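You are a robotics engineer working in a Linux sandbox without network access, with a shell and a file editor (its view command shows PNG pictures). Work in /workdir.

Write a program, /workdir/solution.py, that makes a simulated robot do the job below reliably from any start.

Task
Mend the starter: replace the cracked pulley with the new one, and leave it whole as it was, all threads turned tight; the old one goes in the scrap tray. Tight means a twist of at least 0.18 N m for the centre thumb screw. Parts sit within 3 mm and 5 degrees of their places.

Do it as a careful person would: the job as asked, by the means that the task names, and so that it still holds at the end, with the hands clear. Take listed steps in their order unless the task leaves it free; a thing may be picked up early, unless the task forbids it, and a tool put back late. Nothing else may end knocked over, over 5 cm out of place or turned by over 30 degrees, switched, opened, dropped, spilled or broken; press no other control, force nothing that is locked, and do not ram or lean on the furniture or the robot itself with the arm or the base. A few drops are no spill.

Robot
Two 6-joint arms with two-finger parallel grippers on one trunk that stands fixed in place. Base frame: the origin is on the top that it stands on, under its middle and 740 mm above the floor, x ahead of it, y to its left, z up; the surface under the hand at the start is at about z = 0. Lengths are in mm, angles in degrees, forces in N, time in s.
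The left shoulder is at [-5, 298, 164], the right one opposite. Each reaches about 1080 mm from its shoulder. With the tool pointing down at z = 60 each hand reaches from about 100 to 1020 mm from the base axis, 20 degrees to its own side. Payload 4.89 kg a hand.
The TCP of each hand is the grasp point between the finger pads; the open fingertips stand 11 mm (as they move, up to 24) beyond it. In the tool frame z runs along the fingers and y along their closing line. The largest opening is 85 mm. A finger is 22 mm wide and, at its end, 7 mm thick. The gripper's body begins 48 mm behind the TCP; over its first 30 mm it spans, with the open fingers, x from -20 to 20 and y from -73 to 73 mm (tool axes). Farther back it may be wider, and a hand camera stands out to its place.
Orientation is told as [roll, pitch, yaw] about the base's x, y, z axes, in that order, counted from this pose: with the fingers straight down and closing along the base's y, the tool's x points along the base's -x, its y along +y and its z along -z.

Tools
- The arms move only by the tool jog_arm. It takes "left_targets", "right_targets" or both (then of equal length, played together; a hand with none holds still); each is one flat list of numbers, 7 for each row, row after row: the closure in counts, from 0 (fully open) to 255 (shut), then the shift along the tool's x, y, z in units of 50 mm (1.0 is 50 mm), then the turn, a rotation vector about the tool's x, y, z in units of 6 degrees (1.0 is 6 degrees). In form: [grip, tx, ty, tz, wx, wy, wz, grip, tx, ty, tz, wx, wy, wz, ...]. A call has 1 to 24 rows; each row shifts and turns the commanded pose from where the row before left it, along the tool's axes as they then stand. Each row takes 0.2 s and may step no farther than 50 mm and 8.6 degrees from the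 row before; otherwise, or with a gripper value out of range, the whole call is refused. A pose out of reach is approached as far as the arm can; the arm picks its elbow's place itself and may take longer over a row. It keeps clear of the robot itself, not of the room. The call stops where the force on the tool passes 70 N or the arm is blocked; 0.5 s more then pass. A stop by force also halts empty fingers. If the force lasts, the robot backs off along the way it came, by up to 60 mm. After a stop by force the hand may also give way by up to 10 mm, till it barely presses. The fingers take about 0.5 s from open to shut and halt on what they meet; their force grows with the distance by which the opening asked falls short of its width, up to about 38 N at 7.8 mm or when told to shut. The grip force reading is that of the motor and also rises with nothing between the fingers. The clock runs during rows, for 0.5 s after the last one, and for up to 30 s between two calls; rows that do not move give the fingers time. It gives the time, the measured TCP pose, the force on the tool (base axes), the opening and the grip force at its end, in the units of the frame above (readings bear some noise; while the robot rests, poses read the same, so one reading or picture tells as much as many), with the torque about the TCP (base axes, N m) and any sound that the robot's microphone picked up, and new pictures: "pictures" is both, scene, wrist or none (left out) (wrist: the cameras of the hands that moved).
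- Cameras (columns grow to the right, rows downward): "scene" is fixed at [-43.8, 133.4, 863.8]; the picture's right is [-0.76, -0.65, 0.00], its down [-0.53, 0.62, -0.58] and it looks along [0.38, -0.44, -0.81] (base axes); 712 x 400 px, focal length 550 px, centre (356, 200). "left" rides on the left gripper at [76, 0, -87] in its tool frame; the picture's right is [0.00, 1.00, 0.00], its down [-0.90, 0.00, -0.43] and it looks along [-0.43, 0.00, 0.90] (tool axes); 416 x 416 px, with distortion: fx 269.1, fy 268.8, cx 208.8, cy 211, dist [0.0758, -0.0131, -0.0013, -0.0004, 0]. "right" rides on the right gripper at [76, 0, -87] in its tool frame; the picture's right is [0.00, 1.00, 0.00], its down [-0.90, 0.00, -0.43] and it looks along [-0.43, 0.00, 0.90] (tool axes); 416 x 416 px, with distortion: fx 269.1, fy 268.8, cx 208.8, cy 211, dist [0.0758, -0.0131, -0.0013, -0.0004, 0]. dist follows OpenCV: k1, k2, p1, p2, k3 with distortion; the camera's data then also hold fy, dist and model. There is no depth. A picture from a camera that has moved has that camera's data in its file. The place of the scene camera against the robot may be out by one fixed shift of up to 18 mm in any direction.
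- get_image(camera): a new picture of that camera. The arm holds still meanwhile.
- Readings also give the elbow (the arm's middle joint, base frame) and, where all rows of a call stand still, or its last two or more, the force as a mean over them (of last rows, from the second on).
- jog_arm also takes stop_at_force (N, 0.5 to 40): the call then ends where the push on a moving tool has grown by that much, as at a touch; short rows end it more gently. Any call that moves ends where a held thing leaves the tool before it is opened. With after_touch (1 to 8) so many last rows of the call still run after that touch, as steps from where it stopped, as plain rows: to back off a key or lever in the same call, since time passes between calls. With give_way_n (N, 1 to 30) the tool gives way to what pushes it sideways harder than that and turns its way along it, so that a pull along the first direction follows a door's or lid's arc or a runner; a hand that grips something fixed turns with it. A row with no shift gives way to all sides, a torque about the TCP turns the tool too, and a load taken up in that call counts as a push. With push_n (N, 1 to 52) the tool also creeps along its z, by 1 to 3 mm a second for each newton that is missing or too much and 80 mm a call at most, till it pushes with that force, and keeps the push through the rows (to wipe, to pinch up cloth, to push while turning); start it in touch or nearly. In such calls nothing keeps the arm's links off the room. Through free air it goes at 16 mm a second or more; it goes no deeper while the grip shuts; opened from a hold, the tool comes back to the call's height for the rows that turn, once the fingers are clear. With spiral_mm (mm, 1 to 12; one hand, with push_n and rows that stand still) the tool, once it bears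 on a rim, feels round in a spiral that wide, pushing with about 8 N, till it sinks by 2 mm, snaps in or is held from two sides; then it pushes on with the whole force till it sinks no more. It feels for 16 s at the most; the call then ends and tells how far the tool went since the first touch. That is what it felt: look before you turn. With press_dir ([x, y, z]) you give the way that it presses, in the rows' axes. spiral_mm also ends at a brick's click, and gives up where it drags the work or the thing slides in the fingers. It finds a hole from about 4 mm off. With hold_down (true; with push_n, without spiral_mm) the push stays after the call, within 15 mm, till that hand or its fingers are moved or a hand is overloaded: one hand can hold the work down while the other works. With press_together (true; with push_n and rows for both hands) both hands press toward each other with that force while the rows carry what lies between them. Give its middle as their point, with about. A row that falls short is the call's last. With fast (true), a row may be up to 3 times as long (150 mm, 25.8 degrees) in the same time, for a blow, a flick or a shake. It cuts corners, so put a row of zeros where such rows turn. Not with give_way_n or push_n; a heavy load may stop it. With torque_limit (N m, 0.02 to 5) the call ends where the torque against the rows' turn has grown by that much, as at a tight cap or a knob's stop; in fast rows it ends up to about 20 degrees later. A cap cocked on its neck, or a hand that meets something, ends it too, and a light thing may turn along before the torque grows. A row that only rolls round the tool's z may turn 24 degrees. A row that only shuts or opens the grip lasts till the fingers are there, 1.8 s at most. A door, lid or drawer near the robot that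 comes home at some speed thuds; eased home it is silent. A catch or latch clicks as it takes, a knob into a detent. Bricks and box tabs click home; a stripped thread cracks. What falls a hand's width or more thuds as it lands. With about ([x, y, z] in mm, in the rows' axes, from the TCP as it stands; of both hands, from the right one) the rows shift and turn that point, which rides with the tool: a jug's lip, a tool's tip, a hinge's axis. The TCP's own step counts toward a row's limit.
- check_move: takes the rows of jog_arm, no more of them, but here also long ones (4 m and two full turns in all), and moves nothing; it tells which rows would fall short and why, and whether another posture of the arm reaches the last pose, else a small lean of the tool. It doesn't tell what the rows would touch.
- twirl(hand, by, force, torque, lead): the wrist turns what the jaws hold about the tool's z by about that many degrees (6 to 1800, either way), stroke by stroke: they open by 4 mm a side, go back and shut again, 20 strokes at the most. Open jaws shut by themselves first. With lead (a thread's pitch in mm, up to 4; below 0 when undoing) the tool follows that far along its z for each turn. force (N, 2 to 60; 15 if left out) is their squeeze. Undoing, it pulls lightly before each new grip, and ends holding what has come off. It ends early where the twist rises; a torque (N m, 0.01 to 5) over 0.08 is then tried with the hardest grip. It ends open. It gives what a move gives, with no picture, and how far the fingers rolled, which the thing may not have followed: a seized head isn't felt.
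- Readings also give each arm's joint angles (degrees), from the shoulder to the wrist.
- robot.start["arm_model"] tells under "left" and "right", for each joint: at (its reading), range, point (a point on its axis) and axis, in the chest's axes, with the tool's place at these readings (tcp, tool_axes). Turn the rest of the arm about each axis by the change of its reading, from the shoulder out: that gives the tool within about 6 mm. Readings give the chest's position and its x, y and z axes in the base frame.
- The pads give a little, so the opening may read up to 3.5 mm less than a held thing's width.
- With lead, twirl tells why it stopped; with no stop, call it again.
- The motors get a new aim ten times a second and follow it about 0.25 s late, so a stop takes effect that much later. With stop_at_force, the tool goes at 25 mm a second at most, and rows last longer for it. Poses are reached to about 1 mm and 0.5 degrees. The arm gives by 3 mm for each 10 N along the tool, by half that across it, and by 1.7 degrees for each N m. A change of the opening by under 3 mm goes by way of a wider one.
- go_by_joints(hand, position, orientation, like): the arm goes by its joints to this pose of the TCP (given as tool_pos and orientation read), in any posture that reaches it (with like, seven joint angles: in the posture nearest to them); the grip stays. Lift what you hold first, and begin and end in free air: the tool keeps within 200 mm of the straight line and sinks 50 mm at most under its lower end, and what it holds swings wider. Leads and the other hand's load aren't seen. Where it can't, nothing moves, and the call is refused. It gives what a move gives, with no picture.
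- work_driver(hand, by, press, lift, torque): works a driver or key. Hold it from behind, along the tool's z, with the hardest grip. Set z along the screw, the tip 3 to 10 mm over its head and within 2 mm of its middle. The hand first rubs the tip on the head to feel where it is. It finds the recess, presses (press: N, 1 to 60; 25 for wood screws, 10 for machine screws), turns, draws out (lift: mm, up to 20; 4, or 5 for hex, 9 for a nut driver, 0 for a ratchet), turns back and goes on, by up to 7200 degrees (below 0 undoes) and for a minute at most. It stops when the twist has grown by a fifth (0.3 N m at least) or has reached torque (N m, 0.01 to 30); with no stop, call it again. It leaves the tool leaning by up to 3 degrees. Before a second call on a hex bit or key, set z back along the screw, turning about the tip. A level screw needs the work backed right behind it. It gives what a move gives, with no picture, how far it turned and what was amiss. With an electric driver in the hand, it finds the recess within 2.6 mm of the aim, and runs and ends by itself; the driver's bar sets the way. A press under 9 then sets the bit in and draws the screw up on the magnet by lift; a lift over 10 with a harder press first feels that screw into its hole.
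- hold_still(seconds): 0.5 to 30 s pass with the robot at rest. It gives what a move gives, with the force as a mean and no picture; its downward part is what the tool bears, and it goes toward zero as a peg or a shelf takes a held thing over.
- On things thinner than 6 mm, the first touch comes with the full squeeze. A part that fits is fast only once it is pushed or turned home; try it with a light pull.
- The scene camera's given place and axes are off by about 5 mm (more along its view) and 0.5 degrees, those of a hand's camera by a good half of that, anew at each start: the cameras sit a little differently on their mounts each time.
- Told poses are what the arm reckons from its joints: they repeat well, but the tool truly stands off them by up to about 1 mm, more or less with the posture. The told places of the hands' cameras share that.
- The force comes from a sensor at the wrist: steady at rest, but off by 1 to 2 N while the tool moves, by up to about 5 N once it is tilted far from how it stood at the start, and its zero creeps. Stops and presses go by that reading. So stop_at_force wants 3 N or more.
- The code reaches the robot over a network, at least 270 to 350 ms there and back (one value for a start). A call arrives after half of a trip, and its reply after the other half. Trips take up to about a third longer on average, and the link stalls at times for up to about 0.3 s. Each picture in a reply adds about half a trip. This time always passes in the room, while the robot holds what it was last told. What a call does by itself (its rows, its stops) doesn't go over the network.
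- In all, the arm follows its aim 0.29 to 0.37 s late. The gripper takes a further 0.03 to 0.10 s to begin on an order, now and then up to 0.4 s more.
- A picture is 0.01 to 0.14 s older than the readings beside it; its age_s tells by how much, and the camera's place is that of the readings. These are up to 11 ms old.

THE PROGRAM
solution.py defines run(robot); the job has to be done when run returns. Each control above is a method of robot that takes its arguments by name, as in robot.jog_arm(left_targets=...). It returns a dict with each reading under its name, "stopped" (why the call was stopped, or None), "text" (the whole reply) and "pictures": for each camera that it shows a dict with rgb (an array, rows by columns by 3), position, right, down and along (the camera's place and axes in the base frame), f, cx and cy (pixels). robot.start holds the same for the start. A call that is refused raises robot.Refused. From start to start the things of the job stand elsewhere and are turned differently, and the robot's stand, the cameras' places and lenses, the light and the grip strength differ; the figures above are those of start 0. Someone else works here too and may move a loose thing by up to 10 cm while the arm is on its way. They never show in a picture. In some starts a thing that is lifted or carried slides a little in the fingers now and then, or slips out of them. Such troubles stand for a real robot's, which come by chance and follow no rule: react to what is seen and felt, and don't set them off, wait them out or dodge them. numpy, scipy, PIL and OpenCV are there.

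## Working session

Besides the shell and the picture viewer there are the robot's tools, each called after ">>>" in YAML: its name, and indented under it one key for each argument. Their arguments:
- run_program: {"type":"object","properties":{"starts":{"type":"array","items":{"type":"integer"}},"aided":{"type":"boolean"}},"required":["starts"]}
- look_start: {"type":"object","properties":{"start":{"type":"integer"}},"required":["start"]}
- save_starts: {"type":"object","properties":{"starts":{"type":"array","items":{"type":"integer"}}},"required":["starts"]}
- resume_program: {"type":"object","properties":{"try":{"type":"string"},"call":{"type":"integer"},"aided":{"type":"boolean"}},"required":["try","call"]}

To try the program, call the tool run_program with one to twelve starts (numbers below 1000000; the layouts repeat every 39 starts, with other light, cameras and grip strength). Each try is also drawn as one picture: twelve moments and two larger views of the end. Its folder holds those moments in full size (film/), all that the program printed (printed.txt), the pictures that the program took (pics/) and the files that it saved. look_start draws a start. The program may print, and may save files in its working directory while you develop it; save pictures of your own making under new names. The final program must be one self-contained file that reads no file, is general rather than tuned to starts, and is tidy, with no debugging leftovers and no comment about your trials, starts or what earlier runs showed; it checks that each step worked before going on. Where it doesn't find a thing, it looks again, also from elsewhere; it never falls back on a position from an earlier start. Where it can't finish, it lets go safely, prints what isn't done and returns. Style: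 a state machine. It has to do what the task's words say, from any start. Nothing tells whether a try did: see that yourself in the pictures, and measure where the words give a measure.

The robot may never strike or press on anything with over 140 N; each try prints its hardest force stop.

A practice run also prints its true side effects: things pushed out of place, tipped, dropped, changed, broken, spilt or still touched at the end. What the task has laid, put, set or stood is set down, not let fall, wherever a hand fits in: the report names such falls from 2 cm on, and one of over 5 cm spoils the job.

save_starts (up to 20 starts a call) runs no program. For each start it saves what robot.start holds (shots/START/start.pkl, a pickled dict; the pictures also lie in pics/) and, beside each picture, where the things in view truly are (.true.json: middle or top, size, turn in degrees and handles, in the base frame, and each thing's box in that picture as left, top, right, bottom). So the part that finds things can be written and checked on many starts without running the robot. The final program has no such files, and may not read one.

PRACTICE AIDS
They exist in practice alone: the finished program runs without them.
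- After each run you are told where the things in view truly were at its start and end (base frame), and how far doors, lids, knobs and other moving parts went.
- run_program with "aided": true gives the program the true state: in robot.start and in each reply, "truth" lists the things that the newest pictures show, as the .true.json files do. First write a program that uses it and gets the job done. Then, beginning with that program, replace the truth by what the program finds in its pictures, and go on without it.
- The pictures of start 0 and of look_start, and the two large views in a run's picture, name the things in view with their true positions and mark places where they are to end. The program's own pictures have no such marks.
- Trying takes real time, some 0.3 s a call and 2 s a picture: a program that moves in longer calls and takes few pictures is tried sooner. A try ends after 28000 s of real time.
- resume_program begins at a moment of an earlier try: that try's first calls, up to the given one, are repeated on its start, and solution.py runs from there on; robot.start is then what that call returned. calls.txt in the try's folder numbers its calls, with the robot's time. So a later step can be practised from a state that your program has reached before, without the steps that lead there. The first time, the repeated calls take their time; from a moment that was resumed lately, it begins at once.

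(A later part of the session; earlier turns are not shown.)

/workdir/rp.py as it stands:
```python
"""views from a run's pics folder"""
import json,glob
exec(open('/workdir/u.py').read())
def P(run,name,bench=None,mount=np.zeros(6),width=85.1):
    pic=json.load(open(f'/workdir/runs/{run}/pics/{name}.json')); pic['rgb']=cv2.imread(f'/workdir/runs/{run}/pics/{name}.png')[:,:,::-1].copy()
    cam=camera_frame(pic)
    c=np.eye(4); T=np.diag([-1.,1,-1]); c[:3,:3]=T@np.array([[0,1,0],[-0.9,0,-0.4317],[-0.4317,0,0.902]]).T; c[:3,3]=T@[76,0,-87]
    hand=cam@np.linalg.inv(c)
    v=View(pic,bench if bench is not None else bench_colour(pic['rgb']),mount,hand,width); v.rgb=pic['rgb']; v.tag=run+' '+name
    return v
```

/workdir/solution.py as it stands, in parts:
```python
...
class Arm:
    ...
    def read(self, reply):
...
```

```bash
cd /workdir && for d in runs/040_* runs/041_*; do echo "== $d $(md5sum < $d/solution.py | cut -c1-8)"; cat $d/printed.txt | cut -c1-200; done; md5sum solution.py; grep -n "open(\|truth\|import " solution.py; cat > ver3.py <<'EOF'
import sys,os
exec(open('/workdir/rp.py').read())
ims=[]
for run in ['041_start5026','041_start5037']:
    names=[os.path.basename(f)[:-4] for f in sorted(glob.glob(f'runs/{run}/pics/*_left.png'))]
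    sc=[]
    for n in names[-8:]:
        im=cv2.imread(f'runs/{run}/pics/{n}.png'); ims.append(im)
cv2.imwrite('v/plate.png',np.vstack([np.hstack(ims[i:i+4]) for i in range(0,16,4)]))
EOF
python3 ver3.py
```

```text
== runs/040_start34 cf9a682e
scrap_pulley: the cracked pulley slipped out of the fingers
The starter is mended, and the old pulley is in the scrap tray.
== runs/040_start35 cf9a682e
fit_plate: the friction plate slipped out of the fingers
The starter is mended, and the old pulley is in the scrap tray.
== runs/040_start36 cf9a682e
The starter is mended, and the old pulley is in the scrap tray.
== runs/040_start37 cf9a682e
The starter is mended, and the old pulley is in the scrap tray.
== runs/040_start38 cf9a682e
fit_plate: the friction plate slipped out of the fingers
fit_pawls: the pawl does not sit right
The starter is mended, and the old pulley is in the scrap tray.
== runs/041_start5003 cf9a682e
The starter is mended, and the old pulley is in the scrap tray.
== runs/041_start5012 cf9a682e
The starter is mended, and the old pulley is in the scrap tray.
== runs/041_start5019 cf9a682e
The starter is mended, and the old pulley is in the scrap tray.
== runs/041_start5026 cf9a682e
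scrap_pulley: the cracked pulley slipped out of the fingers
The starter is mended, and the old pulley is in the scrap tray.
== runs/041_start5037 cf9a682e
The starter is mended, and the old pulley is in the scrap tray.
cf9a682edb6afa815f216a9f43bff4c3  solution.py
7:import math
8:import re
9:from collections import Counter
10:from contextlib import suppress
11:from dataclasses import dataclass, replace
12:from itertools import islice, product
14:import cv2
15:import numpy as np
16:from scipy.ndimage import gaussian_filter1d, maximum_filter1d
17:from scipy.spatial import ConvexHull
18:from scipy.spatial.transform import Rotation
```

View /workdir/v/plate.png

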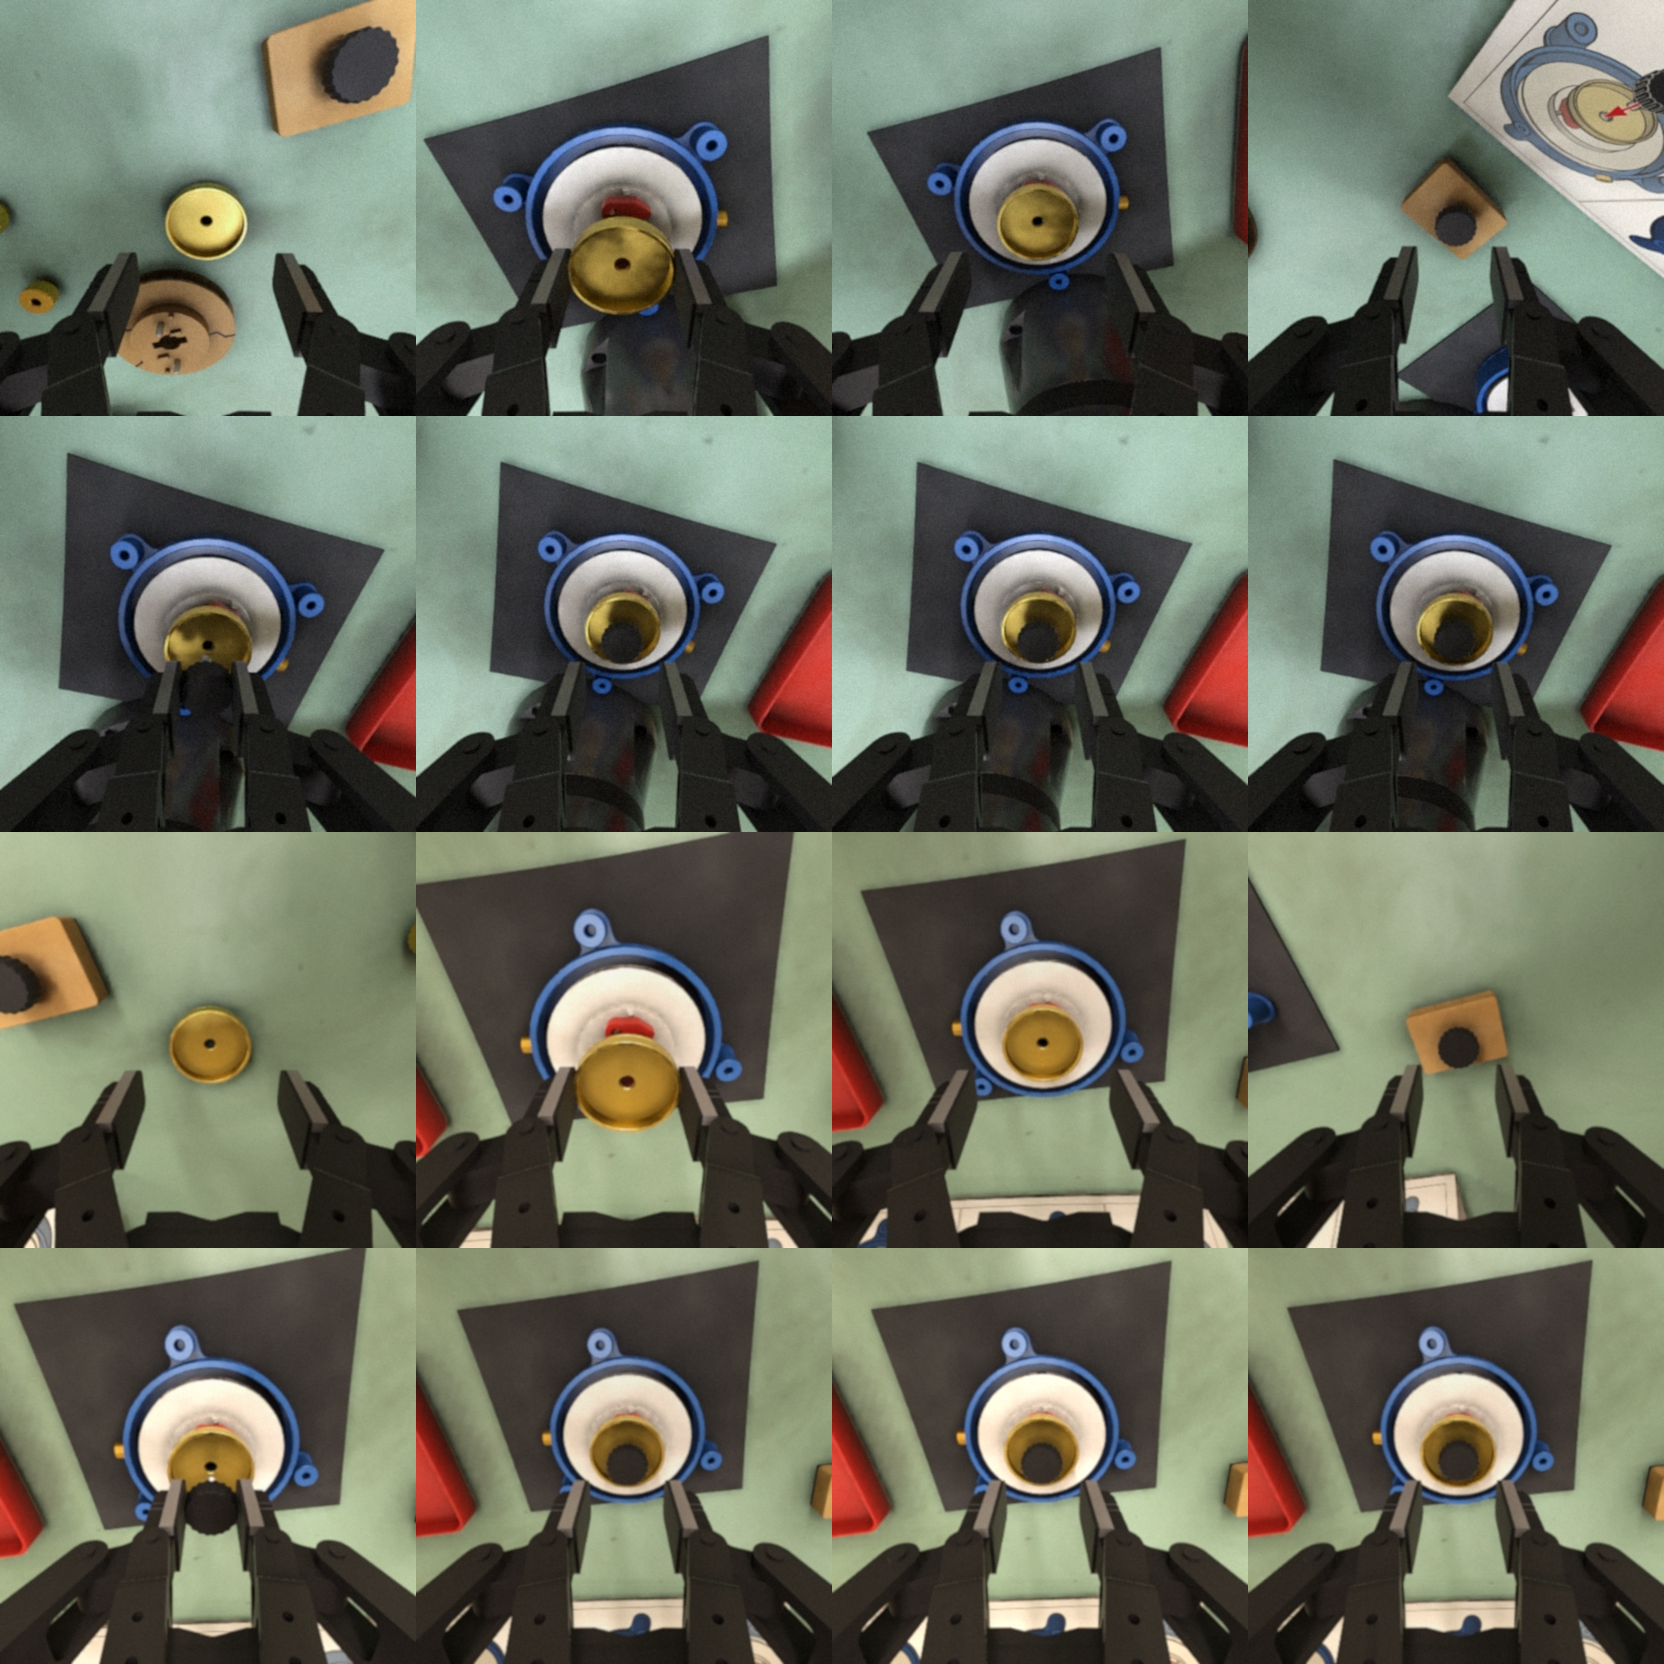

